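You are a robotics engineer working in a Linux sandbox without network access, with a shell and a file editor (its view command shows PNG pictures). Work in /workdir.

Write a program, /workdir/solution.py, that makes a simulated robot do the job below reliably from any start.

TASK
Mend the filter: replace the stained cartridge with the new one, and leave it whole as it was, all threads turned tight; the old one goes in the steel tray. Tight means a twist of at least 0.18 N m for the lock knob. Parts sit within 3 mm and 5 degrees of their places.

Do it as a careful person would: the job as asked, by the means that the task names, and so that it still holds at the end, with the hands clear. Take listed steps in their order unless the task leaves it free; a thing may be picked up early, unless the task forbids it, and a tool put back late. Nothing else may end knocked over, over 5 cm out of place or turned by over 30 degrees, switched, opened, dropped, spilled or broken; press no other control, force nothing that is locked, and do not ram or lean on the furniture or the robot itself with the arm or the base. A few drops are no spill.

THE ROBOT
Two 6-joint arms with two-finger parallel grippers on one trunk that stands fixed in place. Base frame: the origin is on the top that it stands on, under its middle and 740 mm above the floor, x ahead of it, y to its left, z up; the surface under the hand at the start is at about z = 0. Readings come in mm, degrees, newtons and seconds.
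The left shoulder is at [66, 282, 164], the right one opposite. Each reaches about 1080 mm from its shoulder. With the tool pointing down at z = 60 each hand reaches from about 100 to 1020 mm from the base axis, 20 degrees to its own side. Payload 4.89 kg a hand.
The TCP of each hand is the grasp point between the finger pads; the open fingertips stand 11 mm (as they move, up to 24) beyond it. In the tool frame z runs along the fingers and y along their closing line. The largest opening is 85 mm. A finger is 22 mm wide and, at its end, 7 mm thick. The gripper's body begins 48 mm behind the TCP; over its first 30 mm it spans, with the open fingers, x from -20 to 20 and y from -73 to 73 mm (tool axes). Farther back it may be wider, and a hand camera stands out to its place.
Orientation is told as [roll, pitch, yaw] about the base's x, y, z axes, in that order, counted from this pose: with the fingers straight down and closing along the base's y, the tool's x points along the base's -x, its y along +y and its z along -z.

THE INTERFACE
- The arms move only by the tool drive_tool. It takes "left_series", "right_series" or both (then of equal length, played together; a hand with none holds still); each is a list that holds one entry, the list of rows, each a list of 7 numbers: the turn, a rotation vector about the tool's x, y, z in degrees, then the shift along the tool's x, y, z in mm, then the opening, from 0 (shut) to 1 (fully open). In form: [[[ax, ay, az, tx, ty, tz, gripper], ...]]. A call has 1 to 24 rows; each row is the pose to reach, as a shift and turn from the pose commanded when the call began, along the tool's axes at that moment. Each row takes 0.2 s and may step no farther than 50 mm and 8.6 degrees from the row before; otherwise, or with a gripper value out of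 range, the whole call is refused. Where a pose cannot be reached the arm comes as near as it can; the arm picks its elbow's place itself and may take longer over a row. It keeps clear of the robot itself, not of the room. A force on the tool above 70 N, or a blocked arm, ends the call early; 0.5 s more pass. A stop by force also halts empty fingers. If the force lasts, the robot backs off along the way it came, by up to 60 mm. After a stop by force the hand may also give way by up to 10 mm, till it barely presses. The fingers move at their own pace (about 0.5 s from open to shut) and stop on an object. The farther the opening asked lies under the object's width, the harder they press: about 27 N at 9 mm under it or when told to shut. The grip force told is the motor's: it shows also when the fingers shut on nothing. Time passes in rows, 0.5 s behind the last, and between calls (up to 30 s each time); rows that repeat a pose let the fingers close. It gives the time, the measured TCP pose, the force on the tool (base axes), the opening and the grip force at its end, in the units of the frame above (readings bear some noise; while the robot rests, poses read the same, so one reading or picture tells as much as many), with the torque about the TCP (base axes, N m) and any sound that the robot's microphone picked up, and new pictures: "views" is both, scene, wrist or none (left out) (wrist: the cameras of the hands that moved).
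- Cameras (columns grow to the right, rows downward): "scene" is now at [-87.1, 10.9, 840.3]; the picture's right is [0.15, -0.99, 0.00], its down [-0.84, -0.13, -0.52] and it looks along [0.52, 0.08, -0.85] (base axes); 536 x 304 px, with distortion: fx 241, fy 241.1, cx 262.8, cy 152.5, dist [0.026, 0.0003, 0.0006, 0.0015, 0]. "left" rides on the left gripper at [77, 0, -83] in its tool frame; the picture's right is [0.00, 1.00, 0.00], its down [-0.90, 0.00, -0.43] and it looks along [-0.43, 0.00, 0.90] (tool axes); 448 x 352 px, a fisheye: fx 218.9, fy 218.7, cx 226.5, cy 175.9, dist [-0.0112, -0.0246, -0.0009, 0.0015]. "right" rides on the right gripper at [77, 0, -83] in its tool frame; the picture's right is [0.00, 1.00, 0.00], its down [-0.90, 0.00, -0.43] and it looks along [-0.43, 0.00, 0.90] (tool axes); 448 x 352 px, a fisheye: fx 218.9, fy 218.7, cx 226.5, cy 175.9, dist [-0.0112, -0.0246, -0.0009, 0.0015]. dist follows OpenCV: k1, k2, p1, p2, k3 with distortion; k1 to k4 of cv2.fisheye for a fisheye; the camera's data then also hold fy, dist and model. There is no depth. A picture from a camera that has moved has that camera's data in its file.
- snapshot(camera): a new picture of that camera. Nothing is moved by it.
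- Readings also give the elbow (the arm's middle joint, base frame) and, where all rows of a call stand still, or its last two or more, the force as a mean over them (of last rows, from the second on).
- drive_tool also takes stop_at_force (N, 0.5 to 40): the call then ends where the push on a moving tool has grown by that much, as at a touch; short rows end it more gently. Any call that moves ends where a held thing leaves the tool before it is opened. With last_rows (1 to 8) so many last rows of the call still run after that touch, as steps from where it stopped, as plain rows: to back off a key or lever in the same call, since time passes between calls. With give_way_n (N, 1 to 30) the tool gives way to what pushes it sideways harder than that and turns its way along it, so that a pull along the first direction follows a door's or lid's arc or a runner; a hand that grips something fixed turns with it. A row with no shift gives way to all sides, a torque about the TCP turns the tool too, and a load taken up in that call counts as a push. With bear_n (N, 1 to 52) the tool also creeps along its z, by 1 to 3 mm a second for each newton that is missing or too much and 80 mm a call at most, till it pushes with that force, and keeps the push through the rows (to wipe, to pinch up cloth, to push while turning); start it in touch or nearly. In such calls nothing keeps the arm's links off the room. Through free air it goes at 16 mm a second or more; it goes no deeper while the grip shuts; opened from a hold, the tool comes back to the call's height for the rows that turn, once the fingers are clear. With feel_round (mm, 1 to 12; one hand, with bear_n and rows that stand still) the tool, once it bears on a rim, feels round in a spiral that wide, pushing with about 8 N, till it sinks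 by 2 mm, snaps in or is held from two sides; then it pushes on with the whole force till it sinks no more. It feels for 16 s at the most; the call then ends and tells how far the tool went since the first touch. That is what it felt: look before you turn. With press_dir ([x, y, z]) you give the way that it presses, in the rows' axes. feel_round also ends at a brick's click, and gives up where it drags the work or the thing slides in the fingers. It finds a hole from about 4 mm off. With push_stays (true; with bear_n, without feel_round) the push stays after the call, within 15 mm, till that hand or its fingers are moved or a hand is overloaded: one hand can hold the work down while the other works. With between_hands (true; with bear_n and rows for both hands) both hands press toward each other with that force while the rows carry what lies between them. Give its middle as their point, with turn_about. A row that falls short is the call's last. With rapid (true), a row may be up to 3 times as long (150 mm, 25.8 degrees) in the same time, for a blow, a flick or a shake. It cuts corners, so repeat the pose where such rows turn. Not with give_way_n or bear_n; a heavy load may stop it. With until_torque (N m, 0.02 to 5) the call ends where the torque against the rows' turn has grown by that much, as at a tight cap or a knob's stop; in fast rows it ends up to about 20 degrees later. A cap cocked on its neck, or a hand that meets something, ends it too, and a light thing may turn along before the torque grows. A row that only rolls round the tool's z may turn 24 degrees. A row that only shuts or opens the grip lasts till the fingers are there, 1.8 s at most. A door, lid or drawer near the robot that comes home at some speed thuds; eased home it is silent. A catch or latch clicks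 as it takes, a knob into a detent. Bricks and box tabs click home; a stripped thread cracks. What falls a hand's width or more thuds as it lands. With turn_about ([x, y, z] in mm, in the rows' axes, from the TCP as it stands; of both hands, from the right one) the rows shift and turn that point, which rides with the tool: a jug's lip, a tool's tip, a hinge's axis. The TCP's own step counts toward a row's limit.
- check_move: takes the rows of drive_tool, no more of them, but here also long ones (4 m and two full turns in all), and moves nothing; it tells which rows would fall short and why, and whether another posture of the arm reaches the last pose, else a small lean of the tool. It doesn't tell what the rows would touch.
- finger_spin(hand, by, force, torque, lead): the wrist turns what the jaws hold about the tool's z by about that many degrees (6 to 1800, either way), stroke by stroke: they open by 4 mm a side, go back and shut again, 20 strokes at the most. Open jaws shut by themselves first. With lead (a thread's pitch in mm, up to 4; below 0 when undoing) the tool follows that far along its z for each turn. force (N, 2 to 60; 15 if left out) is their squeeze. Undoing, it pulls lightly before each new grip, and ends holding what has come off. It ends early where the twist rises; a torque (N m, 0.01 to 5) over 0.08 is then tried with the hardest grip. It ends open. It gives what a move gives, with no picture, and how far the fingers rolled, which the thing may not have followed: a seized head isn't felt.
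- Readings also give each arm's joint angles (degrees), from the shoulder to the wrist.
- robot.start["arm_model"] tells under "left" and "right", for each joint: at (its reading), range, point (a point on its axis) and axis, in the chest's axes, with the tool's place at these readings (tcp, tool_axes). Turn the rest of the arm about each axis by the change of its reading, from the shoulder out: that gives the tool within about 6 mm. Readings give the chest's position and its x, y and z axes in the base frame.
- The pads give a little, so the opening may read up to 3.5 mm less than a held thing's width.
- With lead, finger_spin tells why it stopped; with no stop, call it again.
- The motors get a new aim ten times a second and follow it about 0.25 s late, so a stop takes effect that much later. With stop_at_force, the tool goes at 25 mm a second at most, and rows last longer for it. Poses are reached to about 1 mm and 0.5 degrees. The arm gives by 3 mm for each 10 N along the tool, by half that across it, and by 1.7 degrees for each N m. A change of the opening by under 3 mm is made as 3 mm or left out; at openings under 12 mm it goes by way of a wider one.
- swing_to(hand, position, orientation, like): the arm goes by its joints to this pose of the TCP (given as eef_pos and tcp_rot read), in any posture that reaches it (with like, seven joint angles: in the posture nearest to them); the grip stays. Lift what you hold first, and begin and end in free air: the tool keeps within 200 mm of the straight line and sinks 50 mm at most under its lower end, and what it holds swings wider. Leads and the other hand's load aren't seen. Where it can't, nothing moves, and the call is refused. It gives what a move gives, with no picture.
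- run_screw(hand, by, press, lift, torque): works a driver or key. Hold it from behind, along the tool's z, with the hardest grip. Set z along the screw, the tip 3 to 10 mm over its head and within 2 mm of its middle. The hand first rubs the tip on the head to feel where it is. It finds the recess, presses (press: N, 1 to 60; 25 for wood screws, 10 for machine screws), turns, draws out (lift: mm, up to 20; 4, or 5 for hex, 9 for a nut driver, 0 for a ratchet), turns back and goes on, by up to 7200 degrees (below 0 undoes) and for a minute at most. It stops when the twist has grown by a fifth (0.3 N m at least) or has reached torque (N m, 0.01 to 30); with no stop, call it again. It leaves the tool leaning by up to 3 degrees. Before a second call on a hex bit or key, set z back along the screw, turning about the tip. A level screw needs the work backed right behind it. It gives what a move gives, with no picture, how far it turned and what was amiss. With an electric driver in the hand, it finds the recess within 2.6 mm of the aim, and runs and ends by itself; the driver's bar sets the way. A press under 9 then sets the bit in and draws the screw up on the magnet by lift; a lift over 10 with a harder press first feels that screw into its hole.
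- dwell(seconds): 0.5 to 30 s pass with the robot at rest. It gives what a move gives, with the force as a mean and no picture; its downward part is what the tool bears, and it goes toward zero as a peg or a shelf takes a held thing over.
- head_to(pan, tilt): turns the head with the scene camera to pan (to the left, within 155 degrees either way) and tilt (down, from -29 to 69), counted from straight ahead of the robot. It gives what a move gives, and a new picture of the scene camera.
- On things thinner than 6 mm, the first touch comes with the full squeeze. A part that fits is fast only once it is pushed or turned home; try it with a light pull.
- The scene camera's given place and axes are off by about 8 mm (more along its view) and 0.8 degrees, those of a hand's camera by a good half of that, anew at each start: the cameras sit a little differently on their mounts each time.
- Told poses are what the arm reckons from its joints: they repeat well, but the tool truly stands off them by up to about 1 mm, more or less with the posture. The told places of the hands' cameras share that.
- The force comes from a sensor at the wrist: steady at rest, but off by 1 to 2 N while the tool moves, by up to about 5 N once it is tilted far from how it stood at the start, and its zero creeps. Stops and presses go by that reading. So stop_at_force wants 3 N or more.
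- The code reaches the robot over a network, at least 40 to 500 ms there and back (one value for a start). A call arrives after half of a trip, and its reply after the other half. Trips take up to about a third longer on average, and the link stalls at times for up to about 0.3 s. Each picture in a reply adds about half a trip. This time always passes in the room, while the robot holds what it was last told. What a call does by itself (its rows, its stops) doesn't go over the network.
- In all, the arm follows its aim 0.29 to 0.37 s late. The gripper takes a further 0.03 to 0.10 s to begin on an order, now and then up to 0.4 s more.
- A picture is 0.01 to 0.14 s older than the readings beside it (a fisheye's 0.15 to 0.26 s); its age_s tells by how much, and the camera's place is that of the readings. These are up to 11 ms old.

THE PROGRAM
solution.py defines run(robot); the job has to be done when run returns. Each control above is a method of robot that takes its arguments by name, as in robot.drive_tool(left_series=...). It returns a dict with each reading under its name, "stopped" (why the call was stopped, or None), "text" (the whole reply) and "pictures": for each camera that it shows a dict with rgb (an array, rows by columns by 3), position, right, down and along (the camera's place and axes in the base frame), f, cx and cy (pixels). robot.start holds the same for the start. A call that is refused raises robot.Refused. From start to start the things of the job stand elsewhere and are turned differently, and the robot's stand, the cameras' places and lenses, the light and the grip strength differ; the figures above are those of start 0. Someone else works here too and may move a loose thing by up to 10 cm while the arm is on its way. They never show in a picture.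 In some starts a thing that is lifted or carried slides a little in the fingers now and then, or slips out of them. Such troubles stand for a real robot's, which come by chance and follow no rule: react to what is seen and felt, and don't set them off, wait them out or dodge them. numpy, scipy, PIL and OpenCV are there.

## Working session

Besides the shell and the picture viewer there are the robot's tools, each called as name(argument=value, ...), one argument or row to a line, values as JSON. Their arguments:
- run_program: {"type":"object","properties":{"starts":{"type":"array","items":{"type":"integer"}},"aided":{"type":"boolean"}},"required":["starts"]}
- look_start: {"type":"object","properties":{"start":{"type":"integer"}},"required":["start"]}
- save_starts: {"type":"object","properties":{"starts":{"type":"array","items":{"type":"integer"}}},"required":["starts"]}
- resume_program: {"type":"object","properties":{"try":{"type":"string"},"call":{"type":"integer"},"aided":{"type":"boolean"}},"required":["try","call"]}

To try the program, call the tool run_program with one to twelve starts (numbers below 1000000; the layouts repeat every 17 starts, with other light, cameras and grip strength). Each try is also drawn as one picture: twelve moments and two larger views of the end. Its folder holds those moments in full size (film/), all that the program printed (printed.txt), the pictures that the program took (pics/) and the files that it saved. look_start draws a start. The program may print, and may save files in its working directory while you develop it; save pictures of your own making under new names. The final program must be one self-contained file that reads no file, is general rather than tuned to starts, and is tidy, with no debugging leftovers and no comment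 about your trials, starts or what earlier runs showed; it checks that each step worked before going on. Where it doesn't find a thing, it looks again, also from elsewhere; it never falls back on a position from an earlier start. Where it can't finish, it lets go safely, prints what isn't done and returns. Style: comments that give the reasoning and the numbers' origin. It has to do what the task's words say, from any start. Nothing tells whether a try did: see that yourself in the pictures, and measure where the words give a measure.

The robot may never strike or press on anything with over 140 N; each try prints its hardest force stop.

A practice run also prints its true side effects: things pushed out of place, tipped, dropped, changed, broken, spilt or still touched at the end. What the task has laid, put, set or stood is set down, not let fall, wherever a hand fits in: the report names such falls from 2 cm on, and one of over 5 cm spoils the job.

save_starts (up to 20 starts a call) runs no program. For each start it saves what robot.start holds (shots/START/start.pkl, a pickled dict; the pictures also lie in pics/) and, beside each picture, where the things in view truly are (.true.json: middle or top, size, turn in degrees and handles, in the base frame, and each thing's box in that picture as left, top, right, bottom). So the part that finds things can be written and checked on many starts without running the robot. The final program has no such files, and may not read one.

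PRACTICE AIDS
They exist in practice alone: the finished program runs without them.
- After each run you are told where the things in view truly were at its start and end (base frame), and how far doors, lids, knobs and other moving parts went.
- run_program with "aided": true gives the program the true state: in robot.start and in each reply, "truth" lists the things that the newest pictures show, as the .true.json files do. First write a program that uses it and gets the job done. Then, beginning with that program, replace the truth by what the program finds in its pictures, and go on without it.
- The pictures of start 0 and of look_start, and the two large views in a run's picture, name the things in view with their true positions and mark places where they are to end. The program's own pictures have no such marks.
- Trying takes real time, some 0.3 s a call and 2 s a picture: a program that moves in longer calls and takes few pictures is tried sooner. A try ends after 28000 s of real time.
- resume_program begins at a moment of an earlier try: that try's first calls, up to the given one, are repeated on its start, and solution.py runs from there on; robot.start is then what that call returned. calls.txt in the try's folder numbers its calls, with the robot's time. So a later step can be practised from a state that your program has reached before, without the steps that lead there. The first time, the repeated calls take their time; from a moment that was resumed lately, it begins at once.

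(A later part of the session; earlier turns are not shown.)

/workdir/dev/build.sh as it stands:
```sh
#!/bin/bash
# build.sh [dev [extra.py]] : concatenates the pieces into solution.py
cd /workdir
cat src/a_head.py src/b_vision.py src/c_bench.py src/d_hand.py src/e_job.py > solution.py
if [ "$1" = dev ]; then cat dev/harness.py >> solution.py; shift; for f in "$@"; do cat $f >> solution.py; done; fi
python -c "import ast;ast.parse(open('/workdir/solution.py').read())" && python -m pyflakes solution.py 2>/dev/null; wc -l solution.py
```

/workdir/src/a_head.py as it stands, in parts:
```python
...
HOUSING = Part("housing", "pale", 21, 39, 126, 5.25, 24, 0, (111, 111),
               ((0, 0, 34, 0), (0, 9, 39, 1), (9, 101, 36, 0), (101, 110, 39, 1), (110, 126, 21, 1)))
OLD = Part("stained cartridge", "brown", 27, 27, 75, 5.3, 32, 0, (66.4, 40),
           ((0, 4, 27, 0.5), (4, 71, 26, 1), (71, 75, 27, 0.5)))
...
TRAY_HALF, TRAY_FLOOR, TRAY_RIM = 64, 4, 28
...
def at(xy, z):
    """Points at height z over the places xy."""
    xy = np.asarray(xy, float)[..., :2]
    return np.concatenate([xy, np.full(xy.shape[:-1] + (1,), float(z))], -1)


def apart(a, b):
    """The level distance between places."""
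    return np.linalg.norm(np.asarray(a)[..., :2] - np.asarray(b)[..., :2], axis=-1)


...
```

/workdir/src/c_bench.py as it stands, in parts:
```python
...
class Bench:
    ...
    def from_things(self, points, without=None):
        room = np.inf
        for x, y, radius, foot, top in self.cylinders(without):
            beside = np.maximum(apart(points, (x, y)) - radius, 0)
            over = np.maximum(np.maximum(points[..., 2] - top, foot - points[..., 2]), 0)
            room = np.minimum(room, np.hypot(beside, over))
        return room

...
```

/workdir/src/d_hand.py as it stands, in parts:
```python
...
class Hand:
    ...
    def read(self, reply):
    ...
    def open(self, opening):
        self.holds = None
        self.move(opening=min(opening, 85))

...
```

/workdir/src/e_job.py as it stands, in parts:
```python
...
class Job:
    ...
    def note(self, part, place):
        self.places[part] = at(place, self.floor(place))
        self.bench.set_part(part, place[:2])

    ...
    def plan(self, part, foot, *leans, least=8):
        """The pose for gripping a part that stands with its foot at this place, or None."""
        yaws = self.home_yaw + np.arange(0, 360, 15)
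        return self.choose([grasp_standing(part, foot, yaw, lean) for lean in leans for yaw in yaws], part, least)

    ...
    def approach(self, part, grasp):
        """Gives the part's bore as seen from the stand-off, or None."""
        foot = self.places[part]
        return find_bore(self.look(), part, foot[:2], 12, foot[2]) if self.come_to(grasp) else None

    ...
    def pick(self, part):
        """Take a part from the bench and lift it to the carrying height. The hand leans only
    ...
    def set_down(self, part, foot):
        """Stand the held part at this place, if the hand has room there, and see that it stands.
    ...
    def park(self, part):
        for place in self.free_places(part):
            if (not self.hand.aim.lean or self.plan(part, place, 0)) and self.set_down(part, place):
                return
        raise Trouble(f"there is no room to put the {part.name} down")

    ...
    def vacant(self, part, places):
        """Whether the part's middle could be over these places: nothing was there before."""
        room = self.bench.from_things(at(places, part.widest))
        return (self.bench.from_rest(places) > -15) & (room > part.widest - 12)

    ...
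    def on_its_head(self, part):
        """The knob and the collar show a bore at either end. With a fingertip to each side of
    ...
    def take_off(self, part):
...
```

```bash
cd /workdir && cat src/d_hand.py
```

```text
# --------------------------------------------------------------------------------- moving

def tool_axes(yaw, lean=0.0, roll=0.0):
    """A lean tips the wrist toward the bearing yaw, which brings the camera over the fingers."""
    return Rotation.from_euler("xyz", [roll, lean, yaw], degrees=True).as_matrix() @ np.diag([-1.0, 1.0, -1.0])


Pose = namedtuple("Pose", "place yaw lean opening")


class Hand:
    """One arm. Rows count from the commanded pose, which the robot doesn't tell, so that is
    kept here as aim. Its yaw isn't wrapped: the wrist has under a full turn of travel."""

    ROLL = 162  # of the wrist's 175 degrees to either side

    def __init__(self, robot, side):
        self.robot, self.side, self.sign = robot, side, 1 if side == "left" else -1
        first_joint = robot.start["arm_model"][side]["point"][0]
        self.base = (robot.start["chest position"] + first_joint @ np.array(robot.start["chest axes"]))[:2]
        self.holds, self.heard = None, ""
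        self.read(robot.start)
        self.aim = Pose(self.place, 0.0, 0.0, 85.0)
        self.resync()

    def read(self, reply):
        def reading(name):
            return np.array(reply[f"{self.side}_{name}"], float)

        self.place, self.force, self.width = reading("eef_pos"), reading("contact_force"), reading("grip_width")
        self.twist, self.pictures = reading("moment")[2], reply.get("pictures")
        self.heard += "".join(line for line in reply["text"].splitlines() if line.startswith("heard"))
        roll, lean, yaw = reading("tcp_rot")
        joints = reading("joint angles")
        rough = self.sign * (joints[-1] - joints[0])
        self.axes, self.yaw, self.lean = tool_axes(yaw, lean, roll), rough + wrap(yaw - rough), lean

    def resync(self, turn=True):
        """Take the commanded pose from the readings; the arm gives by 0.3 mm a newton along
        the tool and by half that across it."""
        give = self.axes @ ([0.15, 0.15, 0.3] * (self.force @ self.axes))
        self.aim = self.aim._replace(place=self.place - give)
        if turn:
            lean = self.lean if abs(self.lean - self.aim.lean) > 4 else self.aim.lean
            self.aim, self.aim_axes = self.aim._replace(yaw=self.yaw, lean=lean), self.axes

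    def middle_yaw(self, place):
        """The yaw at which the wrist is in the middle of its travel, with the tool over place.
        The wrist stands 133 mm beside the plane of the arm."""
        x, y = place[:2] - self.base
        return np.degrees(np.arctan2(y, x) + self.sign * np.arcsin(min(1, 133.3 / np.hypot(x, y))))

    def wrist_points(self, pose):
        """Points under the wrist's links, which come low when the hand leans. By the arm's model
        they run from 242 behind the TCP for 100 mm in the arm's plane, then 127 square to that."""
        along = tool_axes(pose.yaw, pose.lean)[:, 2]
        last = pose.place - 242 * along
        square = at(heading(self.middle_yaw(last) + 90), 0)
        link = np.cross(square, along)
        middle = last + 100 * link / np.linalg.norm(link)
        line = np.vstack([np.linspace(last, middle, 3), np.linspace(middle, middle + 127 * self.sign * square, 4)])
        return (line[:, None] + box((-50, 50), (-50, 50), (-65, 0), 50)).reshape(-1, 3)

    def reachable_yaw(self, yaw, place, most=ROLL):
        middle = self.middle_yaw(place)
        return middle + np.clip(wrap(yaw - middle), -most, most)

    def outside(self, places, radius=270):
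        """Places moved out from the arm's base to where the upright tool reaches them."""
        places = np.array(places, float)
        stretch = np.maximum(1, radius / apart(places, self.base))[..., None]
        places[..., :2] = self.base + (places[..., :2] - self.base) * stretch
        return places

    def line(self, start, end, step):
        """Poses from start to end, within a row's limits and not cutting close by the arm's base."""
        turn = np.hypot(end.yaw - start.yaw, end.lean - start.lean)
        count = int(max(1, np.ceil(np.linalg.norm(end.place - start.place) / step), np.ceil(turn / 8)))
        radius = min(270, apart(start.place, self.base), apart(end.place, self.base))
        while True:
            places = self.outside(np.linspace(start.place, end.place, count + 1), radius)
            if np.linalg.norm(np.diff(places, axis=0), axis=1).max() < 48:
                break
            count += 1
        yaws, leans = np.linspace(start.yaw, end.yaw, count + 1), np.linspace(start.lean, end.lean, count + 1)
        return [Pose(*pose, end.opening) for pose in zip(places, yaws, leans)][1:]

    def series(self, rows):
        return {f"{self.side}_series": [[[float(value) for value in row] for row in rows]]}

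    def rows(self, poses):
        return [[*Rotation.from_matrix(self.aim_axes.T @ tool_axes(pose.yaw, pose.lean)).as_rotvec(degrees=True),
                 *(pose.place - self.aim.place) @ self.aim_axes, min(1, pose.opening / 85)] for pose in poses]

    def can_reach(self, *ends):
        poses = [self.aim]
        for end in ends:
            poses += self.line(poses[-1], end, 45)
        poses = poses[::-1][::len(poses) // 24 + 1][::-1]
        return "fall short" not in self.robot.check_move(**self.series(self.rows(poses)))["text"]

    def drive(self, rows, end, **options):
        """One call, which should bring the hand to end. False if something stopped it on the way."""
        reply = self.robot.drive_tool(**self.series(rows), **options)
        self.read(reply)
        shifted = np.any(end.place != self.aim.place)
        self.aim, self.aim_axes = end, tool_axes(end.yaw, end.lean)
        stopped = reply["stopped"]
        turned_off = np.degrees(Rotation.from_matrix(self.axes.T @ self.aim_axes).magnitude())
        short = "bear_n" not in options and (np.linalg.norm(self.place - end.place) > 10 or turned_off > 4)
        if stopped or short or "bear_n" in options:
            self.resync(turn=turned_off > 0.5)
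        elif shifted and np.linalg.norm(self.force) < 3:  # keeps aim from drifting off the true command
            self.aim = end._replace(place=end.place + 0.35 * (self.place - end.place))
        if self.holds and self.width < 2 * self.holds.radius - 6:  # the pads give by 3.5 at most
            part, self.holds = self.holds, None
            raise Amiss(f"the {part.name} slipped out of the fingers")
        if (stopped and not options) or (short and not stopped):
            raise Trouble(f"the {self.side} arm didn't get to its aim ({stopped or 'out of reach'})")
        return not stopped

    def move(self, place=None, step=45, rest=0, stop_at_force=None, **changes):
        """Go straight to a pose; what isn't named stays. False if it touched something first."""
        end = self.aim._replace(place=self.aim.place if place is None else np.array(place, float), **changes)
        poses = self.line(self.aim, end, step) + [end] * rest
        options = {"stop_at_force": stop_at_force} if stop_at_force else {}
        return all(self.drive(self.rows(batch), batch[-1], **options)
                   for batch in (poses[i:i + 24] for i in range(0, len(poses), 24)))

    def to_height(self, z, **how):
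        return self.move(at(self.aim.place, z), **how)

    def lower(self, z, step=10):
        """Go down by feel; False if it touched. 4.5 N is clear of the sensor's 2 N in motion."""
        return z > self.aim.place[2] or self.to_height(z, stop_at_force=4.5, step=step)

    def touch(self, due, beyond):
        """Go down till it touches, in slow short rows near the height due. False if it doesn't."""
        return not (self.lower(due + 4) and self.lower(due - beyond, step=1.5))

    def settle(self, place):
        """In free air, nudge the hand till it is within its joints' half millimetre of play."""
        for _ in range(3):
            self.move(place)
            if apart(self.place, place) < 0.55:
                return

    def roll(self, by, pitch=0.0, step=23, **options):
        """Turn the upright tool counterclockwise, rising as a thread of that pitch would."""
        turns = np.linspace(0, by, int(np.ceil(abs(by) / step)) + 1)[1:]
        rows = [[0, 0, -turn, 0, 0, -pitch * turn / 360, min(1, self.aim.opening / 85)] for turn in turns]
        end = self.aim._replace(place=self.aim.place + [0, 0, pitch * by / 360], yaw=self.aim.yaw + by)
        return not rows or self.drive(rows, end, **options)

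    def bear(self, force, **options):
        """Push along the fingers with this force, for some 3 s."""
        self.drive(self.rows([self.aim] * 14), self.aim, bear_n=force, **options)

    def open(self, opening):
        self.holds = None
        self.move(opening=min(opening, 85))

    def grip(self, part, widest=None):
        """Shut the fingers and tell whether they stopped on something of the part's width."""
        self.move(opening=0, rest=1)
        self.holds = part if 2 * part.radius - 4 < self.width < 2 * (widest or part.radius) + 4 else None
        return self.holds is part

    def pull(self):
        """Tell whether the held thing is fast: if it is, 3 mm of pull take about 8 N."""
        place, force = self.aim.place, self.force[2]
        self.move(place + [0, 0, 3])
        fast = self.force[2] < force - 3
        self.move(place)
        return fast

    def picture(self):
        """A still row comes first, as the arm lags and a picture is older than its readings."""
        self.drive(self.rows([self.aim]), self.aim, views="wrist")
        return self.pictures[self.side]
```

```bash
cd /workdir && cat src/e_job.py
```

```text
def grasp_at(point, part, yaw, lean):
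    """The pose that brings the fingertips to point, or their lower corner if the hand leans.
    A finger is 22 wide; the opening leaves 11 mm of room to each side of the part."""
    across, _, along = tool_axes(yaw, lean).T
    place = point - fingertip(2 * part.radius) * along + 11 * np.sign(lean) * across
    return Pose(place, yaw, lean, min(2 * part.radius + 22, 85))


def grasp_standing(part, foot=np.zeros(3), yaw=0, lean=0):
    return grasp_at(foot + [0, 0, part.grip[1 if lean else 0]], part, yaw, lean)


def depth(part, lean=0):
    """The TCP's height over the foot of a part in its grip."""
    return grasp_standing(part, lean=lean).place[2]


def under(middle):
    """Where the fingertips go to hold a fallen part: well under its middle, but off the bench."""
    return at(middle, max(middle[2] - 14, 3))


def stand_off(grasp):
    """Where the hand takes its last look at a part, the fingers still clear of it: over it or,
    leaning, beside it."""
    return grasp.place + (at(70 * np.sign(grasp.lean) * heading(grasp.yaw), 0) if grasp.lean else [0, 0, 36])


# -------------------------------------------------------------------------------- the job

class Job:
    # Round the filter. The camera rides 77 behind the TCP and the gripper hides what lies far
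    # ahead, so the first six see all the bench within reach. The others are for a second look.
    LOOKOUTS = [(120, 220), (120, 0), (120, -220), (-20, -200), (-20, 0), (-20, 200),
                (50, 340), (50, 110), (50, -110), (50, -300)]

    def __init__(self, robot):
        self.robot = robot
        self.hands = [Hand(robot, "left"), Hand(robot, "right")]
        self.hand = self.hands[0]
        self.calibration = Calibration()
        self.on_rod = {part: part.seat for part in (OLD, COLLAR, HOUSING, KNOB)}  # the heights of their feet
        self.places = {}                # of the other parts: the middles of their feet
        self.axis = self.tray = self.bench = None
        self.home_yaw = 0.0             # keeps the fingers and the camera away from the spout
        self.off_centre = 0.0           # the held part's bore, along the tool's x
        self.as_gripped = None          # its picture just after the grip, and its bore in that

    # Looking about

    def travel(self, place, z, yaw=None, **changes):
        """Rise to z if the hand is lower, then cross to place."""
        hand = self.hand
        step = GENTLY if hand.holds else 45
        if hand.aim.place[2] < z - 1:
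            hand.to_height(z, step=step)
        yaw = hand.reachable_yaw(self.home_yaw if yaw is None else yaw, place)
        hand.move(at(place, z), step, yaw=yaw, **changes)

    def look(self):
        return View(self.hand.picture(), self.calibration.mount)

    def look_from(self, place, z=LOOKOUT):
        self.travel(self.hand.outside(place), z, 0, lean=0, opening=85)
        return self.look()

    def make_room(self, place, gap):
        """The idle hand steps aside, by no more than the gap, as a wall may be near."""
        idle, = (hand for hand in self.hands if hand is not self.hand)
        x, y, z = idle.aim.place
        aside = idle.sign * min(idle.sign * place[1] + gap, abs(idle.base[1]))
        if idle.sign * (aside - y) > 0:
            idle.move(idle.outside([x, aside, max(z, LOOKOUT)]))

    def find_filter(self):
        """Look down on each lead in the first pictures, then along the bench."""
        grid = Grid((150, -950), (600, 950), 3)

        def leads(view):
            return grid.peaks(filter_score(view, grid), 0.4, 60)

        first = [lead for picture in self.robot.start["pictures"].values() for lead in leads(View(picture))]
        side = 1 if self.robot.start["head pan, tilt"][0] >= 0 else -1
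        stations = [place for _, place in sorted(first, key=lambda lead: -lead[0])]
        stations += [np.array([360.0, side * y]) for y in (450, 150, 750, -150, -450, -750)]
        while stations:
            station = stations.pop(0)
            stations = [place for place in stations if apart(place, station) > 40]
            self.hand = min(self.hands, key=lambda hand: apart(hand.base, station))
            self.make_room(station, 300)
            view = self.look_from(station)
            for score, place in leads(view):
                self.axis = fit_knob(view, place, top_of(KNOB)) if score > 0.5 else None
                if self.axis is not None and apart(self.axis, station) < 60:
                    self.calibration.add(KNOB, view, at(self.axis, top_of(KNOB)), 1.5)
                    return
                if self.axis is not None:
                    stations.insert(0, self.axis)
        raise Trouble("the filter isn't to be seen")

    def calibrate(self, mark, z, sight, error):
        """Look at one mark from four sides; sight finds it in a view."""
        hand = self.hand
        middle = hand.middle_yaw(hand.place)
        for turn in (135, 45, -45, -135):
            if hand.can_reach(hand.aim._replace(yaw=middle + turn)):
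                hand.roll(middle + turn - hand.aim.yaw)
                view = self.look()
                place = sight(view)
                if place is not None:
                    self.calibration.add(mark, view, at(place, z), error)
        self.calibration.solve()

    def survey(self):
        """Find the filter's axis and spout, the tray, the new cartridge and the free bench."""
        self.find_filter()
        self.make_room(self.axis, 490)  # the parts stand up to 250 from the filter, and a wrist is wide
        self.travel(self.axis, top_of(KNOB) + 100)
        self.calibrate(KNOB, top_of(KNOB), lambda view: fit_knob(view, self.axis, top_of(KNOB)), 0.5)
        self.axis = self.calibration.marks[KNOB][:2]
        views = []
        for offset in self.LOOKOUTS:
            views.append(self.look_from(self.axis + offset))
            if len(views) >= 6:
                self.home_yaw = spout_bearing(views, self.axis)
                self.bench = Bench(self.axis, self.home_yaw)
                if self.spot_tray(views) and self.spot(NEW, views, self.axis, 450):
                    self.bench.map_rest(views)
                    return
        raise Trouble("the steel tray or the new cartridge isn't to be seen")

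    def spot_tray(self, views, empty=True):
        """The tray's outline scores 0.6 and more, the print on the leaflets half of that."""
        near, reach = (self.axis, [300, 480]) if self.tray is None else (self.tray, [200, 200])
        score, place, turn = find_tray(views, Grid(near - reach, near + reach, 3), empty)
        if score > 0.4:
            self.tray = place
            self.bench.set_tray(place, turn)
        return score > 0.4

    def floor(self, place):
        return TRAY_FLOOR if apart(place, self.tray) < TRAY_HALF else 0

    def note(self, part, place):
        self.places[part] = at(place, self.floor(place))
        self.bench.set_part(part, place[:2])

    def forget(self, part):
        self.places.pop(part, None)
        self.bench.things.pop(part, None)

    def spot(self, part, views, near, reach):
        """Note the place that the views agree on best, if they show the part at all. The
        leaflets show pictures of the parts, so only places on the bench count."""
        hits = [(score, place) for view in views for score, place in find_upright(view, part, near[:2], reach)
                if apart(place, self.axis) > 60 and self.bench.is_ground(place)]
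        if hits:
            scores, places = map(np.array, zip(*hits))
            weights = max(scores * (apart(places[:, None], places) < 15), key=sum)
            self.note(part, weights @ places / weights.sum())
        return bool(hits)

    def locate(self, part):
        """Look where the part was last, and 100 mm round it in case it was moved."""
        last = self.places[part]
        if not self.spot(part, [self.look_from(last, TRAVEL + part.height)], last, 130):
            self.forget(part)
            raise Amiss(f"the {part.name} isn't standing where it was")

    # Parts on the bench

    def choose(self, poses, part=None, least=8):
        """The best of these poses that the hand can reach with this much room to spare, or None.
        It comes straight down to the stand-off of a pose, and on from there to the part."""
        hand, options = self.hand, []
        for pose in poses:
            pose = pose._replace(yaw=hand.reachable_yaw(pose.yaw, pose.place, 180))
            body = hand_points(pose.opening) @ tool_axes(pose.yaw, pose.lean).T
            if pose.lean:
                body = np.vstack([body, hand.wrist_points(pose) - pose.place])
            way = [at(stand_off(pose), TRAVEL), stand_off(pose), pose.place]
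            swept = np.vstack([np.linspace(*way[:2], 7), np.linspace(*way[1:], 3)[1:]])[:, None] + body
            room = self.bench.clearance(swept, without=part).min()
            if room > least and abs(pose.yaw - hand.middle_yaw(pose.place)) < hand.ROLL:
                options.append((min(room, 25) - abs(pose.lean) - abs(wrap(pose.yaw - self.home_yaw)) / 30, pose, way))
        for _, pose, way in sorted(options, key=lambda option: -option[0]):
            if hand.can_reach(*[pose._replace(place=place, opening=0) for place in way]):
                return pose
        return None

    def plan(self, part, foot, *leans, least=8):
        """The pose for gripping a part that stands with its foot at this place, or None."""
        yaws = self.home_yaw + np.arange(0, 360, 15)
        return self.choose([grasp_standing(part, foot, yaw, lean) for lean in leans for yaw in yaws], part, least)

    def come_to(self, grasp):
        """Come to the stand-off by feel. False if the hand touches something on the way down."""
        self.travel(stand_off(grasp), TRAVEL, grasp.yaw, lean=grasp.lean, opening=grasp.opening)
        return self.hand.lower(stand_off(grasp)[2])

    def back_off(self, grasp):
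        self.hand.move(stand_off(grasp))
        self.hand.to_height(TRAVEL)

    def lift(self, part, grasp):
        hand = self.hand
        if grasp.lean:  # out sideways, just off the bench
            hand.to_height(grasp.place[2] + 8)
            hand.move(stand_off(grasp) + [0, 0, 8], step=GENTLY)
        hand.to_height(CARRY + depth(part, abs(grasp.lean)), step=GENTLY)

    def approach(self, part, grasp):
        """Gives the part's bore as seen from the stand-off, or None."""
        foot = self.places[part]
        return find_bore(self.look(), part, foot[:2], 12, foot[2]) if self.come_to(grasp) else None

    def close_in(self, part, grasp):
        """Come in by feel and grip. False, with the hand up again, if the part isn't there."""
        hand, floor, bore = self.hand, self.places[part][2], self.approach(part, grasp)
        if bore is None:
            hand.to_height(TRAVEL)
            return False
        grasp = grasp_standing(part, at(bore, floor), grasp.yaw, grasp.lean)
        hand.move(stand_off(grasp))
        if hand.move(grasp.place, step=10, stop_at_force=4.5):
            if hand.grip(part):
                if grasp.lean:
                    return True
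                view = self.look()
                gripped = fit_hole(view, part, hand.place, floor + part.height)
                if gripped is not None and apart(gripped, hand.place) < 4:
                    self.off_centre = (bore - hand.place[:2]) @ hand.axes[:2, 0]
                    self.as_gripped = view.picture, gripped, floor + part.height
                    return True
            hand.open(grasp.opening)
        self.back_off(grasp)
        return False

    def pick(self, part):
        """Take a part from the bench and lift it to the carrying height. The hand leans only
        where it can't come from above: under the spout, or close to the arm's own base."""
        for _ in range(3):
            self.locate(part)
            foot = self.places[part]
            grasp = (self.plan(part, foot, 0) or self.plan(part, foot, 30, 42, 55)
                     or self.plan(part, foot, 0, 20, 30, 42, least=2))
            if grasp is None:
                raise Trouble(f"no way to grip the {part.name} is clear")
            if self.close_in(part, grasp):
                self.forget(part)
                return self.lift(part, grasp)
        self.forget(part)
        raise Amiss(f"the {part.name} can't be gripped as it stands")

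    def put(self, pose, slack):
        """Bring the held part to rest by feel, let go and stand off. False, with the part lifted
        again, if it doesn't come to rest within slack of the pose's height."""
        hand, carry, z = self.hand, self.hand.aim.place[2], pose.place[2]
        aside = stand_off(pose) if pose.lean else pose.place
        self.travel(aside, carry, pose.yaw, lean=pose.lean)
        if (hand.lower(z + slack) and hand.move(at(pose.place, z + slack), stop_at_force=4.5)
                and hand.touch(z, beyond=slack)):
            hand.open(pose.opening)
            hand.move(stand_off(pose), GENTLY)
            return True
        hand.move(at(aside, max(hand.place[2], z + slack) + 10), GENTLY)
        hand.to_height(carry, step=GENTLY)
        return False

    def set_down(self, part, foot):
        """Stand the held part at this place, if the hand has room there, and see that it stands.
        It may have slid by 12 mm in the fingers."""
        pose = self.plan(part, foot, self.hand.aim.lean)
        if not pose or not self.put(pose, slack=12):
            return False
        bore = find_bore(self.look(), part, foot[:2], 15, foot[2])
        if bore is None:
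            raise Amiss(f"the {part.name} doesn't stand where it was set down")
        self.note(part, bore)
        return True

    def free_places(self, part, enough=70):
        """Places near the filter with room for a part, the best first. 70 mm are enough for an
        upright hand; 350 from the arm's base leaves it within reach even if someone moves it."""
        grid = self.bench.grid
        room = self.bench.clearance(at(grid.xy, 0), without=part) - part.widest
        reach = apart(grid.xy, self.hand.base)
        merit = 200 + np.minimum(room, enough) - 0.15 * (apart(grid.xy, self.axis) + np.maximum(350 - reach, 0))
        usable = (room > 15) & (reach > 270) & (apart(grid.xy, (0, 0)) > 250)  # clear of the arm's base and the trunk
        return [at(place, 0) for _, place in grid.peaks(merit * usable, 1, 40, most=10)]

    def park(self, part):
        for place in self.free_places(part):
            if (not self.hand.aim.lean or self.plan(part, place, 0)) and self.set_down(part, place):
                return
        raise Trouble(f"there is no room to put the {part.name} down")

    def bring_out(self, part):
        """Only an upright hand puts a part on the rod, so one that it can't get at is moved first."""
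        if not self.plan(part, self.places[part], 0):
            self.pick(part)
            self.park(part)
< truncated lines 305-374 >
... narrow_end_up == (start == 0)

    def grip_fallen(self, part, grasp):
        """Its width depends on how it rests, so anything between its least and its most will do."""
        hand = self.hand
        if self.come_to(grasp):
            hand.move(grasp.place, step=5, stop_at_force=4.5)
            if hand.grip(part, max(part.widest, part.height / 2)):
                return self.lift(part, grasp)
            hand.open(grasp.opening)
            hand.move(stand_off(grasp))
        raise Amiss(f"the fallen {part.name} isn't between the fingers")

    def lay_down(self, part, height, lean, twist=0):
        """Put the held part on free bench, with the fingertips about this high, and so that
        a leaning hand that is turned from this one by twist has room there too."""
        opening = max(2 * part.widest, self.hand.width) + 16
        for place in self.free_places(part._replace(widest=max(part.widest, part.height / 2)), enough=130):
            point = at(place, height + 4)
            poses = (self.choose([grasp_at(point, part, yaw, lean)._replace(opening=min(opening, 85))])
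                     for yaw in self.home_yaw + np.arange(0, 360, 30)
                     if self.choose([grasp_at(point, part, yaw + twist, lean or TURN_LEAN)], least=14))
            pose = next(filter(None, poses), None)
            if pose and self.put(pose, slack=16):
                return self.travel(place, TRAVEL, pose.yaw, lean=0)
        raise Trouble(f"there is no room to put the {part.name} down")

    def turn_over(self, part, middle, top):
        """Grip a part with the hand leaning one way and let go with it leaning the other way: one
        that lies comes to stand, one on its head (top is None) comes to lie. The part settles by
        itself through the last 14 degrees. False if the hand has no room for that."""
        if top is None:
            along, holds = part.widest, [(middle, bearing) for bearing in range(0, 360, 15)]
        else:
            along = part.grip[1] + 10  # the fingers' upper corner then comes to where they grip a standing part
            ends = (top, -top) if part in (OLD, NEW) else (top,)  # a cartridge's ends are alike
            holds = [(middle + (along - part.height / 2) * end, bearing_of(end)) for end in ends]
        grasp = self.choose([grasp_at(under(hold), part, bearing + flip, lean) for hold, bearing in holds
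                             for flip, lean in ((0, TURN_LEAN), (180, -TURN_LEAN))])
        if grasp:
            self.grip_fallen(part, grasp)
            self.lay_down(part, max(along - 14, 3), -grasp.lean)
        return bool(grasp)

    def move_out(self, part, middle, top):
        """Take a fallen part to free bench as it lies, by its sides or, if it has rolled against
        something, by its ends. The fingers square it up from as much as 30 degrees."""
        bearing = 0 if top is None else bearing_of(top)
        sides, ends = part._replace(radius=part.widest + 4), part._replace(radius=part.height / 2)
        leans = (0,) if part is HOUSING else (0, TURN_LEAN, -TURN_LEAN)  # the palm would meet the housing
        poses = [grasp_at(under(middle), sides, bearing + turn, lean)
                 for turn in (-30, 0, 30, 150, 180, 210) for lean in leans]
        if part in (OLD, NEW):
            poses += [grasp_at(under(middle), ends, bearing + turn, 0) for turn in (-90, 90)]
        grasp = self.choose(poses) or self.choose(poses, least=1)
        if grasp is None:
            raise Trouble(f"no way to grip the fallen {part.name} is clear")
        self.grip_fallen(part, grasp)
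        self.lay_down(part, under(middle)[2], grasp.lean, 90 * round((bearing - grasp.yaw) / 90))

    def unhook(self):
        """A housing that falls a little off centre hangs askew on the rod's tip, its top some 12 mm
        over that. Grip its neck square to the way it leans, so that it can swing, and park it."""
        hand, floor = self.hand, ROD_TIP + 12 - HOUSING.height
        for _, neck in find_upright(self.look_from(self.axis, 300), HOUSING, self.axis, 45, floor)[:1]:
            turn = wrap(2 * (bearing_of(neck - self.axis) - self.home_yaw)) / 2
            self.travel(neck, TRAVEL, self.home_yaw + turn, opening=72)
            hand.lower(floor + depth(HOUSING))
            if hand.grip(HOUSING, 25) and hand.to_height(CARRY + depth(HOUSING), stop_at_force=20):
                del self.on_rod[HOUSING]
                return self.park(HOUSING)
        raise Amiss("the housing hangs on the rod")

    def stand_up(self, part, near):
        for _ in range(12):
            middle, top = self.search(part, near)
            if top is None:
                self.note(part, middle)
                if not self.on_its_head(part):
                    return
                self.forget(part)
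            if not self.turn_over(part, middle, top):
                self.move_out(part, middle, top)
            near = self.hand.place
        raise Trouble(f"the {part.name} can't be stood up")

    # Parts on the rod

    def feel_for(self, part):
        """With a fingertip to each side of the rod, feel whether the part is on it, and how high."""
        hand, gap = self.hand, 16
        self.travel(self.axis, TRAVEL, lean=0, opening=gap)
        self.on_rod.pop(part, None)
        if hand.touch(top_of(part) + fingertip(gap), beyond=8):
            self.on_rod[part] = hand.place[2] - fingertip(gap) - part.height
        hand.to_height(TRAVEL)

    def grip_on_rod(self, part):
        hand, z = self.hand, max(self.on_rod[part] + depth(part), PALM_ON_ROD + 2)
        self.travel(self.axis, TRAVEL, lean=0, opening=grasp_standing(part).opening)
        if hand.touch(z, beyond=0) or not hand.grip(part):
            raise Amiss(f"the {part.name} isn't on the rod as it should be")

    def regrip_knob(self, turn):
        """Grip the knob anew, with the wrist this far from the middle of its travel. Gives
        the twist that the sensor reads with nothing in the hand."""
        hand = self.hand
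        hand.open(46)
        hand.roll(hand.middle_yaw(self.axis) + turn - hand.aim.yaw)
        zero = hand.twist
        if not hand.grip(KNOB):
            raise Amiss("the lock knob isn't between the fingers")
        return zero

    def centre_on_knob(self):
        """The arm gives, so a grip on the fixed knob draws the TCP onto the axis along the
        closing line. Two grips square to each other fix the axis better than the camera does."""
        hand = self.hand
        for turn in (0, -90):
            self.regrip_knob(turn)
            closing = hand.axes[:2, 1]
            self.axis = self.axis + closing * ((hand.place[:2] - self.axis) @ closing)
        hand.open(46)
        hand.move(at(self.axis, hand.aim.place[2]))

    def unscrew(self):
        """The thread has about seven turns."""
        hand = self.hand
        for _ in range(12):
            self.regrip_knob(-hand.ROLL)
            hand.roll(2 * hand.ROLL, PITCH)
            if not hand.pull():
                return
        raise Trouble("the lock knob doesn't come off")

    def take_off(self, part):
        self.grip_on_rod(part)
        if part is KNOB:
            if self.on_rod[part] < part.seat + part.short / 2:
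                self.centre_on_knob()
            self.unscrew()
        if not self.hand.to_height(CARRY + depth(part), stop_at_force=35):  # more than a push fit holds
            raise Amiss(f"the {part.name} sticks")
        del self.on_rod[part]

    def remove(self, part):
        if part in self.on_rod:
            self.take_off(part)
            self.park(part)

    def calibrate_on(self, part):
        """The housing's black bore in white is the sharpest mark there is."""
        self.bring_out(part)
        bore = self.approach(part, self.plan(part, self.places[part], 0))
        if bore is None:
            self.forget(part)
            raise Amiss(f"the {part.name} isn't standing where it was")
        self.calibrate(part, part.height, lambda view: find_bore(view, part, bore, 8), 0.1)

    def discard(self, part):
        """Stand the old cartridge in the tray and see that it is in there."""
        if part in self.on_rod:
            self.take_off(part)
        else:
            self.pick(part)
        if not self.set_down(part, at(self.tray, TRAY_FLOOR)):
            self.park(part)
        views = [self.look_from(self.tray + offset) for offset in ((40, -90), (40, 90))]
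        if not self.spot_tray(views, empty=False):
            views += [self.look_from(self.axis + offset) for offset in self.LOOKOUTS]
            if not self.spot_tray(views, empty=False):
                raise Trouble("the steel tray isn't to be seen any more")
        if apart(self.places[part], self.tray) > TRAY_HALF - 10:
            raise Amiss(f"the {part.name} isn't in the tray")

    def hold_over_rod(self, part):
        """Bring the bore over the rod's tip, and see that the part hasn't slid in the fingers."""
        hand = self.hand
        self.travel(self.axis, CARRY + depth(part))
        picture, bore, z = self.as_gripped
        now = fit_hole(View(dict(picture, rgb=hand.picture()["rgb"]), self.calibration.mount), part, bore, z)
        if now is None or apart(now, bore) > 0.8:  # the bores leave 1 mm round the rod
            raise Amiss(f"the {part.name} slid in the fingers")
        aim = at(self.axis - self.off_centre * hand.axes[:2, 0], ROD_TIP + depth(part) + 4)
        if hand.lower(aim[2]):
            hand.settle(aim)

    def slide_down(self, part):
        """Lower the part along the rod to where it rests. Where it catches, feel round."""
        hand, due = self.hand, part.seat + part.short + depth(part)
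        for _ in range(3):
            if hand.lower(due + 4):
                hand.touch(due, beyond=min(3, due - PALM_ON_ROD - 0.5))
                return
            hand.bear(10, feel_round=4)
        raise Amiss(f"the {part.name} doesn't go down the rod")

    def snap_home(self):
        """Push fits take 6 to 30 N. The collar snaps as it goes home and pops as it comes out."""
        hand = self.hand
        for force in (26, 38):
            hand.bear(force)
            hand.to_height(hand.place[2] + 0.5)
            if hand.heard.rfind("snap") > hand.heard.rfind("pop"):
                return

    def tighten(self):
        """Turn on in small steps till the knob has borne the twist twice: a single reading may
        be 0.15 off, as the pads ride on its lobes. False if it still turns freely."""
        hand = self.hand
        zero, borne = self.regrip_knob(60), 0
        for _ in range(24):
            hand.roll(-5, PITCH)
            borne += hand.twist - zero >= TIGHT
            if borne == 2:
                return True
        return False

    def screw_on(self):
        """Start the thread under a light push, and try it with a pull. It runs with 0.05 N m;
        a rise by twice that tells that the knob has landed."""
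        hand, taken = self.hand, False
        for stroke in range(16):
            self.regrip_knob(hand.ROLL)
            if not taken:
                hand.to_height(hand.place[2] - 1)
            landed = not hand.roll(-2 * hand.ROLL, PITCH, step=14, until_torque=0.1)
            taken = taken or hand.pull()
            if not taken and stroke == 2:
                hand.to_height(CARRY + depth(KNOB))
                raise Amiss("the lock knob's thread doesn't take")
            if taken and landed and self.tighten():
                return
        raise Trouble("the lock knob doesn't get tight")

    def install(self, part):
        hand = self.hand
        if part in self.on_rod:
            self.grip_on_rod(part)
        else:
            self.pick(part)
            if hand.aim.lean:
                self.park(part)
                self.pick(part)
            self.hold_over_rod(part)
        self.slide_down(part)
        if part is COLLAR:
            self.snap_home()
        if part is KNOB:
            self.screw_on()
        hand.open(grasp_standing(part).opening)
        self.feel_for(part)
        if part not in self.on_rod:
            raise Amiss(f"the {part.name} isn't on the rod")
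        if self.on_rod[part] > part.seat + 2:
            self.take_off(part)
            raise Amiss(f"the {part.name} didn't go home")

    # When something is amiss

    def let_go(self):
        """Leave what is held on the rod if it is on there, else on the bench, and rise clear."""
        hand, part = self.hand, self.hand.holds
        if part:
            rest = depth(part, hand.aim.lean)
            if apart(hand.place, self.axis) < 10 and hand.place[2] - rest < ROD_TIP - 6:
                hand.lower(max(part.seat + rest, PALM_ON_ROD + 2))
            else:
                hand.to_height(CARRY + rest)
                self.park(part)
        hand.open(hand.width + 22)
        hand.to_height(max(hand.place[2], TRAVEL))

    def recover(self, part):
        """Find out where a part has got to, and stand it up if it fell over."""
        near = self.hand.place
        self.let_go()
        if part not in self.places:
            if part is not NEW or OLD not in self.on_rod:
                self.feel_for(part)
            if part not in self.on_rod:
                self.stand_up(part, near)
            elif part is HOUSING and self.on_rod[part] + part.height > ROD_TIP - 5:
                self.unhook()

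    def attempt(self, step, part):
        for tries in range(8):
            try:
                if tries:
                    self.recover(part)
                return step(part) if part else step()
            except Amiss as mishap:
                print(f"Trying again: {mishap}.")
        raise Trouble("it keeps going amiss")


def run(robot):
    job = Job(robot)
    steps = [("find the filter, the tray and the new cartridge", job.survey, None),
             ("get at the new cartridge", job.bring_out, NEW),
             ("take off the lock knob", job.remove, KNOB),
             ("take off the housing", job.remove, HOUSING),
             ("check the camera on the housing", job.calibrate_on, HOUSING),
             ("take off the sealing collar", job.remove, COLLAR),
             ("put the stained cartridge in the steel tray", job.discard, OLD),
             ("put in the new cartridge", job.install, NEW),
             ("press on the sealing collar", job.install, COLLAR),
             ("put on the housing", job.install, HOUSING),
             ("screw the lock knob tight", job.install, KNOB)]
    try:
        while steps:
            job.attempt(*steps[0][1:])
            steps.pop(0)
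        print("Done: the filter is whole and tight, with the new cartridge in it and the old one in the tray.")
    except (Trouble, robot.Refused) as trouble:
        print(f"Stopped: {trouble}. Not done: {'; '.join(name for name, *_ in steps)}.")
        try:
            job.let_go()
        except (Trouble, robot.Refused) as further:
            print(f"The hand isn't clear: {further}.")
```

```bash
cd /workdir && sed -n 300,378p src/e_job.py; cat dev/harness.py; cat dev/x_drop.py; ls runs | tail -20
```

```text
    def bring_out(self, part):
        """Only an upright hand puts a part on the rod, so one that it can't get at is moved first."""
        if not self.plan(part, self.places[part], 0):
            self.pick(part)
            self.park(part)

    # Parts that have fallen

    def close_views(self, part, place):
        """Look from three sides, as far as the hand has room."""
        place = at(self.hand.outside(place), max(part.height, 2 * part.widest) + 45)
        for first in (0, 120, 240):
            pose = self.choose([Pose(place, self.home_yaw + first + turn, 0, 85) for turn in (-30, 0, 30)], least=20)
            if pose:
                self.travel(place, TRAVEL, pose.yaw)
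                self.hand.lower(place[2])
                yield self.look()

    def vacant(self, part, places):
        """Whether the part's middle could be over these places: nothing was there before."""
        room = self.bench.from_things(at(places, part.widest))
        return (self.bench.from_rest(places) > -15) & (room > part.widest - 12)

    def leads(self, part, view):
        """The places where this view may show the part, and whether it seems to lie there."""
        yield from [(place, False) for _, place in find_upright(view, part, view.eye[:2], 260)
                    if self.vacant(part, place)][:1]
        cells = self.bench.grid.xy[::2, ::2]
        covered = view.sample(view.lit & ~view.bare, at(cells, part.widest)) > 0.5
        cells = cells[covered & self.vacant(part, cells) & (apart(cells, view.eye) < 260)]
        place = self.lying_in([view], part, cells) if len(cells) else None
        if place:
            yield place[0][:2], True

    def lying_in(self, views, part, places):
        """The middle of the part and the direction of its top, if it lies at one of these places.
        Where it does, the likeness is 0.55 and more."""
        for view in views:
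            view.known = view.silhouette(self.bench.cylinders(), 5)
        score, middle, top = find_lying(views, part, places)
        ends = middle + np.array([[-0.4], [0.4]]) * part.height * top
        in_tray = apart(middle, self.tray) < TRAY_HALF and part is HOUSING  # too long for it: that is its gleam
        fits = self.vacant(part, middle) and self.bench.from_things(ends).min() > 8 and not in_tray
        return (middle, top) if score > 0.45 and fits else None

    def search(self, part, near):
        """Look for a part near a place, then all round, and make sure from close by.
        Gives its middle and, if it lies, the direction of its top."""
        for station in [near] + [self.axis + offset for offset in self.LOOKOUTS]:
            view = self.look_from(station, TRAVEL + part.height if station is near else LOOKOUT)
            for lead, lies in self.leads(part, view):
                views = list(self.close_views(part, lead)) or [view]
                bores = [find_bore(close, part, lead, 20, self.floor(lead)) for close in views]
                bores = [bore for bore in bores if bore is not None]
                if 2 * len(bores) > len(views):
                    return at(np.median(bores, axis=0), part.height / 2), None
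                found = lies and self.lying_in(views, part, Grid(lead - 10, lead + 11, 5).xy.reshape(-1, 2))
                if found:
                    return found
        raise Trouble(f"the {part.name} is nowhere in sight")

    def on_its_head(self, part):
        """The knob and the collar show a bore at either end. With a fingertip to each side of
        the narrow end, the hand comes down farther if that end is up."""
        grasp = part in (KNOB, COLLAR) and self.plan(part, self.places[part], 0, least=2)
        if not grasp:
            return False
        start, end, radius, _ = min(part.shape, key=lambda stretch: stretch[2])
        gap = 2 * radius + 4
        level = self.places[part][2] + part.height + fingertip(gap)
        self.travel(grasp.place, TRAVEL, grasp.yaw, lean=0, opening=gap)
        self.hand.touch(level, beyond=end - start)
        narrow_end_up = self.hand.place[2] < level - (end - start) / 2
        self.hand.to_height(TRAVEL)
        return narrow_end_up == (start == 0)

    def grip_fallen(self, part, grasp):
        """Its width depends on how it rests, so anything between its least and its most will do."""
        hand = self.hand


# ======================================================================= development harness
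import pickle as _pk, sys as _sys, time as _time, builtins as _bi
np.set_printoptions(precision=2, suppress=True, linewidth=200)
def _log(*a):
    with open('log.txt', 'a') as f: _bi.print(*a, file=f)
def print(*a):
    _bi.print(*a); _log('PRINT', *a)
_SKIP = {'drive', '<genexpr>', '_w', 'call', '<lambda>', '<listcomp>', 'attempt', 'run', '_chain', 'move', 'to_height'}
def _chain():
    f, out = _sys._getframe(1), []
    while f and f.f_code.co_name != 'run':
        if f.f_code.co_name not in _SKIP: out.append(f.f_code.co_name)
        f = f.f_back
    return '/'.join(out[::-1])
def _fmt(v):
    if isinstance(v, Part): return v.name
    if isinstance(v, (View, Grid, Job, Hand, Calibration, Bench)): return ''
    if isinstance(v, Pose): return f'Pose({v.place},{v.yaw:.0f},{v.lean:.0f},{v.opening:.0f})'
    if isinstance(v, np.ndarray) and v.size > 12: return f'<{len(v)}>'
    if isinstance(v, (list, tuple)): return '[' + ' '.join(x for x in map(_fmt, v) if x) + ']'
    if isinstance(v, (float, np.floating)): return f'{v:.2f}'
    if callable(v): return ''
    return str(v)
def _trace(fn):
    def _w(*a, **k):
        r = fn(*a, **k); _log('   #', fn.__name__, _fmt(a), '->', _fmt(r)); return r
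    _w.__name__ = fn.__name__
    return _w
for _n in 'fit_hole fit_knob find_upright find_tray spout_bearing find_lying'.split(): globals()[_n] = _trace(globals()[_n])
Job.plan = _trace(Job.plan); Job.note = _trace(Job.note)
def _after(cls, name, what):
    fn = getattr(cls, name)
    def _w(self, *a, **k):
        r = fn(self, *a, **k); _log('   ##', name, _fmt(a), what(self, *a), _fmt(r)); return r
    setattr(cls, name, _w)
_after(Calibration, 'solve', lambda s: f'{s.mount} {[_fmt(v) for v in s.marks.values()]} n={len(s.sightings)}')
_after(Job, 'centre_on_knob', lambda s: s.axis)
_after(Job, 'feel_for', lambda s, p: _fmt(s.on_rod.get(p, np.nan) - p.seat))
_after(Job, 'close_in', lambda s, *a: _fmt(s.off_centre))
_after(Job, 'on_its_head', lambda s, p: _tr(p))
_after(Job, 'search', lambda s, p, n: _tr(p))
_after(Job, 'tighten', lambda s: s.hand.twist)
_after(Job, 'survey', lambda s: _pk.dump((s.bench.rest, s.bench.grid.xy, list(s.bench.things.values())), open('bench.pk', 'wb')))
_NAMES = ('lock knob', 'filter housing', 'sealing collar', 'stained cartridge', 'new cartridge', 'steel tray')
HOOK = None
_TRUTH = {}
def _tr(part):
    t = next((t for n, t in _TRUTH.items() if n.endswith(part.name)), None)
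    return t and f"TRUE {t['centre']} tilt {t.get('tilt')}"

_JOB = []
_after(Job, '__init__', lambda s, r: _JOB.append(s))
def _held(r, h):
    part = _JOB and _JOB[0].hand.holds
    for t in r.get('truth') or []:
        if part and t['name'].endswith(part.name):
            return f"HELD {part.name.split()[0]} {np.round(np.array(t['centre']) - r[h+'_eef_pos'], 1).tolist()} tilt {t.get('tilt')}"
    return ''
class _Proxy:
    def __init__(s, robot): s._r = robot; s.n = 0; s.calls = 0; s.fake = None; s.start = robot.start; s.Refused = robot.Refused
    def __getattr__(s, name):
        fn = getattr(s._r, name)
        def call(**k):
            where = _chain()
            if HOOK: HOOK(s, name, k, where)
            r = fn(**k); s.calls += 1
            if s.fake: r['stopped'] = s.fake; s.fake = None
            _TRUTH.update({t['name']: t for t in r.get('truth') or [] if t['name'] in _NAMES})
            h = 'right' if 'right_series' in k or k.get('hand') == 'right' else 'left'
            if name == 'check_move':
                _log(f'{s.calls:4d}', where, r['text'].replace('\n', ' | ')[:110]); return r
            st = r['stopped'] or ''
            if "row's line" in st: st = 'TOUCH'
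            more = [l for l in r['text'].split('\n') if l and not l.startswith(('left', 'right', 'chest', 'head', 't:', 'stop', 'pict', 'hardest'))]
            _log(f"{s.calls:4d} {where} t={r['t']} p={r[h+'_eef_pos']} r={r[h+'_tcp_rot']} F={r[h+'_contact_force']} M={r[h+'_moment'][2]} w={r[h+'_grip_width']} {st}", more or '', _held(r, h))
            for cam, pic in (r.get('pictures') or {}).items():
                s.n += 1; tag = f"{s.n:02d}_" + '-'.join(w for w in where.split('/') if w not in ('look', 'picture', 'look_from'))[-30:]
                _pk.dump(dict(pic=pic, p=np.array(r[h+'_eef_pos']), rot=r[h+'_tcp_rot'], w=r[h+'_grip_width'], truth=r.get('truth')), open(tag + '.pkl', 'wb'))
                _log('   PIC', tag, *[f"{t['name'].split()[0]}:{[int(c) for c in t['centre']]}{'/tilt%d' % t['tilt'] if t.get('tilt') else ''}" for t in r.get('truth') or [] if t['name'] in _NAMES])
            return r
        return call
_run = run
def run(robot):
    _run(_Proxy(robot))

# opens the fingers in mid-carry, once for each of some parts
_DROPS = {}
def HOOK(s, name, k, where):
    if not _DROPS:
        rng = np.random.default_rng(int(abs(s.start['left_eef_pos'][0] * 1000 + s.start['right_eef_pos'][1] * 77)) + _SEED)
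        _DROPS['rng'] = rng
        off, on = ['take_off', 'set_down/travel', 'set_down/travel', 'set_down/lower'], ['install/pick', 'hold_over_rod/travel', 'hold_over_rod/travel', 'slide_down/lower']
        for p in (KNOB, HOUSING, COLLAR, OLD, NEW):
            _DROPS[p] = rng.choice(off if p is OLD else on if p is NEW else off + on)
        for p in rng.choice(5, 5 - _COUNT, replace=False): _DROPS[(KNOB, HOUSING, COLLAR, OLD, NEW)[p]] = None
    part = _JOB and _JOB[0].hand.holds
    if name != 'drive_tool' or not part or not _DROPS.get(part) or not where.endswith(_DROPS[part]): return
    key = next(x for x in k if x.endswith('series')); rows = k[key][0]
    if len(rows) < 2 or np.linalg.norm(rows[-1][3:6]) < 20: return
    rng = _DROPS['rng']; _DROPS[part] = None
    n = int(rng.integers(0, max(1, len(rows) - 2) if 'travel' in where else len(rows) if 'lower' not in where else max(1, len(rows) // 2)))
    rows = rows[:n + 3] if 'travel' in where else rows[:n + 1] + [list(rows[n])]
    kick = np.zeros(2) if 'travel' in where or 'take_off' in where or 'slide' in where else rng.normal(0, 8, 2)
    for row in rows[n if 'travel' in where else n + 1:]: row[6] = min(1, (2 * part.radius + 16) / 85); row[3] += kick[0]; row[4] += kick[1]
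    s._r.drive_tool(**{key: [rows + [rows[-1]]]})
    for x in list(k): del k[x]
    k[key] = [[[0, 0, 0, 0, 0, 0, 0]] * 4]
    s.fake = 'dropped'
    _log('DROP', part.name, where, n, len(rows)); _bi.print('  DROP', part.name[:9], where[-22:], n)
_SEED, _COUNT = 1, 4
_s0 = Job.search
def _search(self, part, near):
    m, u = _s0(self, part, near); print('  found', part.name[:9], np.round(m), None if u is None else np.round(u, 1), _tr(part)); return m, u
Job.search = _search
024_start5
024_start8
025_start0
025_start1
025_start11
025_start12
025_start2
025_start4
025_start5
025_start8
026_start1
026_start11
026_start12
026_start13
026_start2
026_start3
026_start5
026_start6
026_start7
026_start8
```

```bash
cd /workdir && cp -r src src_027 && python - <<'E'
import re
p='src/e_job.py'; s=open(p).read()
def rep(a,b):
    global s
    assert s.count(a)==1,(a,s.count(a)); s=s.replace(a,b)
rep('''        bore = self.approach(part, self.plan(part, self.places[part], 0))
''','''        grasp = self.plan(part, self.places[part], 0, least=2)
        bore = grasp and self.approach(part, grasp)
''')
rep('''    def floor(self, place):
''','''    def in_tray(self, place):
        """Whether a cartridge with its middle there is wholly in the tray. One that leans on a
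        wall or stands outside it is farther from the tray's middle than this."""
        return apart(place, self.tray) < TRAY_HALF - 20

    def floor(self, place):
''')
rep('''        if part in self.on_rod:
            self.take_off(part)
        else:
            self.pick(part)
        if not self.set_down(part, at(self.tray, TRAY_FLOOR)):
            self.park(part)
''','''        if part in self.on_rod:
            self.take_off(part)
        elif not self.in_tray(self.places[part]):
            self.pick(part)
        if self.hand.holds and not self.set_down(part, at(self.tray, TRAY_FLOOR)):
            self.park(part)
''')
rep('''        if apart(self.places[part], self.tray) > TRAY_HALF - 10:
''','''        if not self.in_tray(self.places[part]):
''')
rep('''            if top is None:
                self.note(part, middle)
                if not self.on_its_head(part):
''','''            if top is None or (part is OLD and self.in_tray(middle)):
                self.note(part, middle)
                if not self.on_its_head(part):
''')
rep('''    except (Trouble, robot.Refused) as trouble:
''','''    except Exception as trouble:  # whatever the cause, the hand is to end empty and clear
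''')
rep('''        except (Trouble, robot.Refused) as further:
''','''        except Exception as further:
''')
open(p,'w').write(s)
E
grep -n "in_tray" src/e_job.py; sed -i 's/_SEED, _COUNT = 1, 4/_SEED, _COUNT = 2, 3/' dev/x_drop.py; dev/build.sh dev dev/x_drop.py
```

```text
143:    def in_tray(self, place):
346:        in_tray = apart(middle, self.tray) < TRAY_HALF and part is HOUSING  # too long for it: that is its gleam
347:        fits = self.vacant(part, middle) and self.bench.from_things(ends).min() > 8 and not in_tray
455:            if top is None or (part is OLD and self.in_tray(middle)):
543:        elif not self.in_tray(self.places[part]):
552:        if not self.in_tray(self.places[part]):
1505 solution.py
```

```bash
cd /workdir && python - <<'E'
p='src/e_job.py'; s=open(p).read()
s=s.replace('''        in_tray = apart(middle, self.tray) < TRAY_HALF and part is HOUSING  # too long for it: that is its gleam
        fits = self.vacant(part, middle) and self.bench.from_things(ends).min() > 8 and not in_tray
''','''        gleam = part is HOUSING and apart(middle, self.tray) < TRAY_HALF  # it is too long to lie in the tray
        fits = self.vacant(part, middle) and self.bench.from_things(ends).min() > 8 and not gleam
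''')
open(p,'w').write(s)
E
dev/build.sh dev dev/x_drop.py
```

```text
1505 solution.py
```

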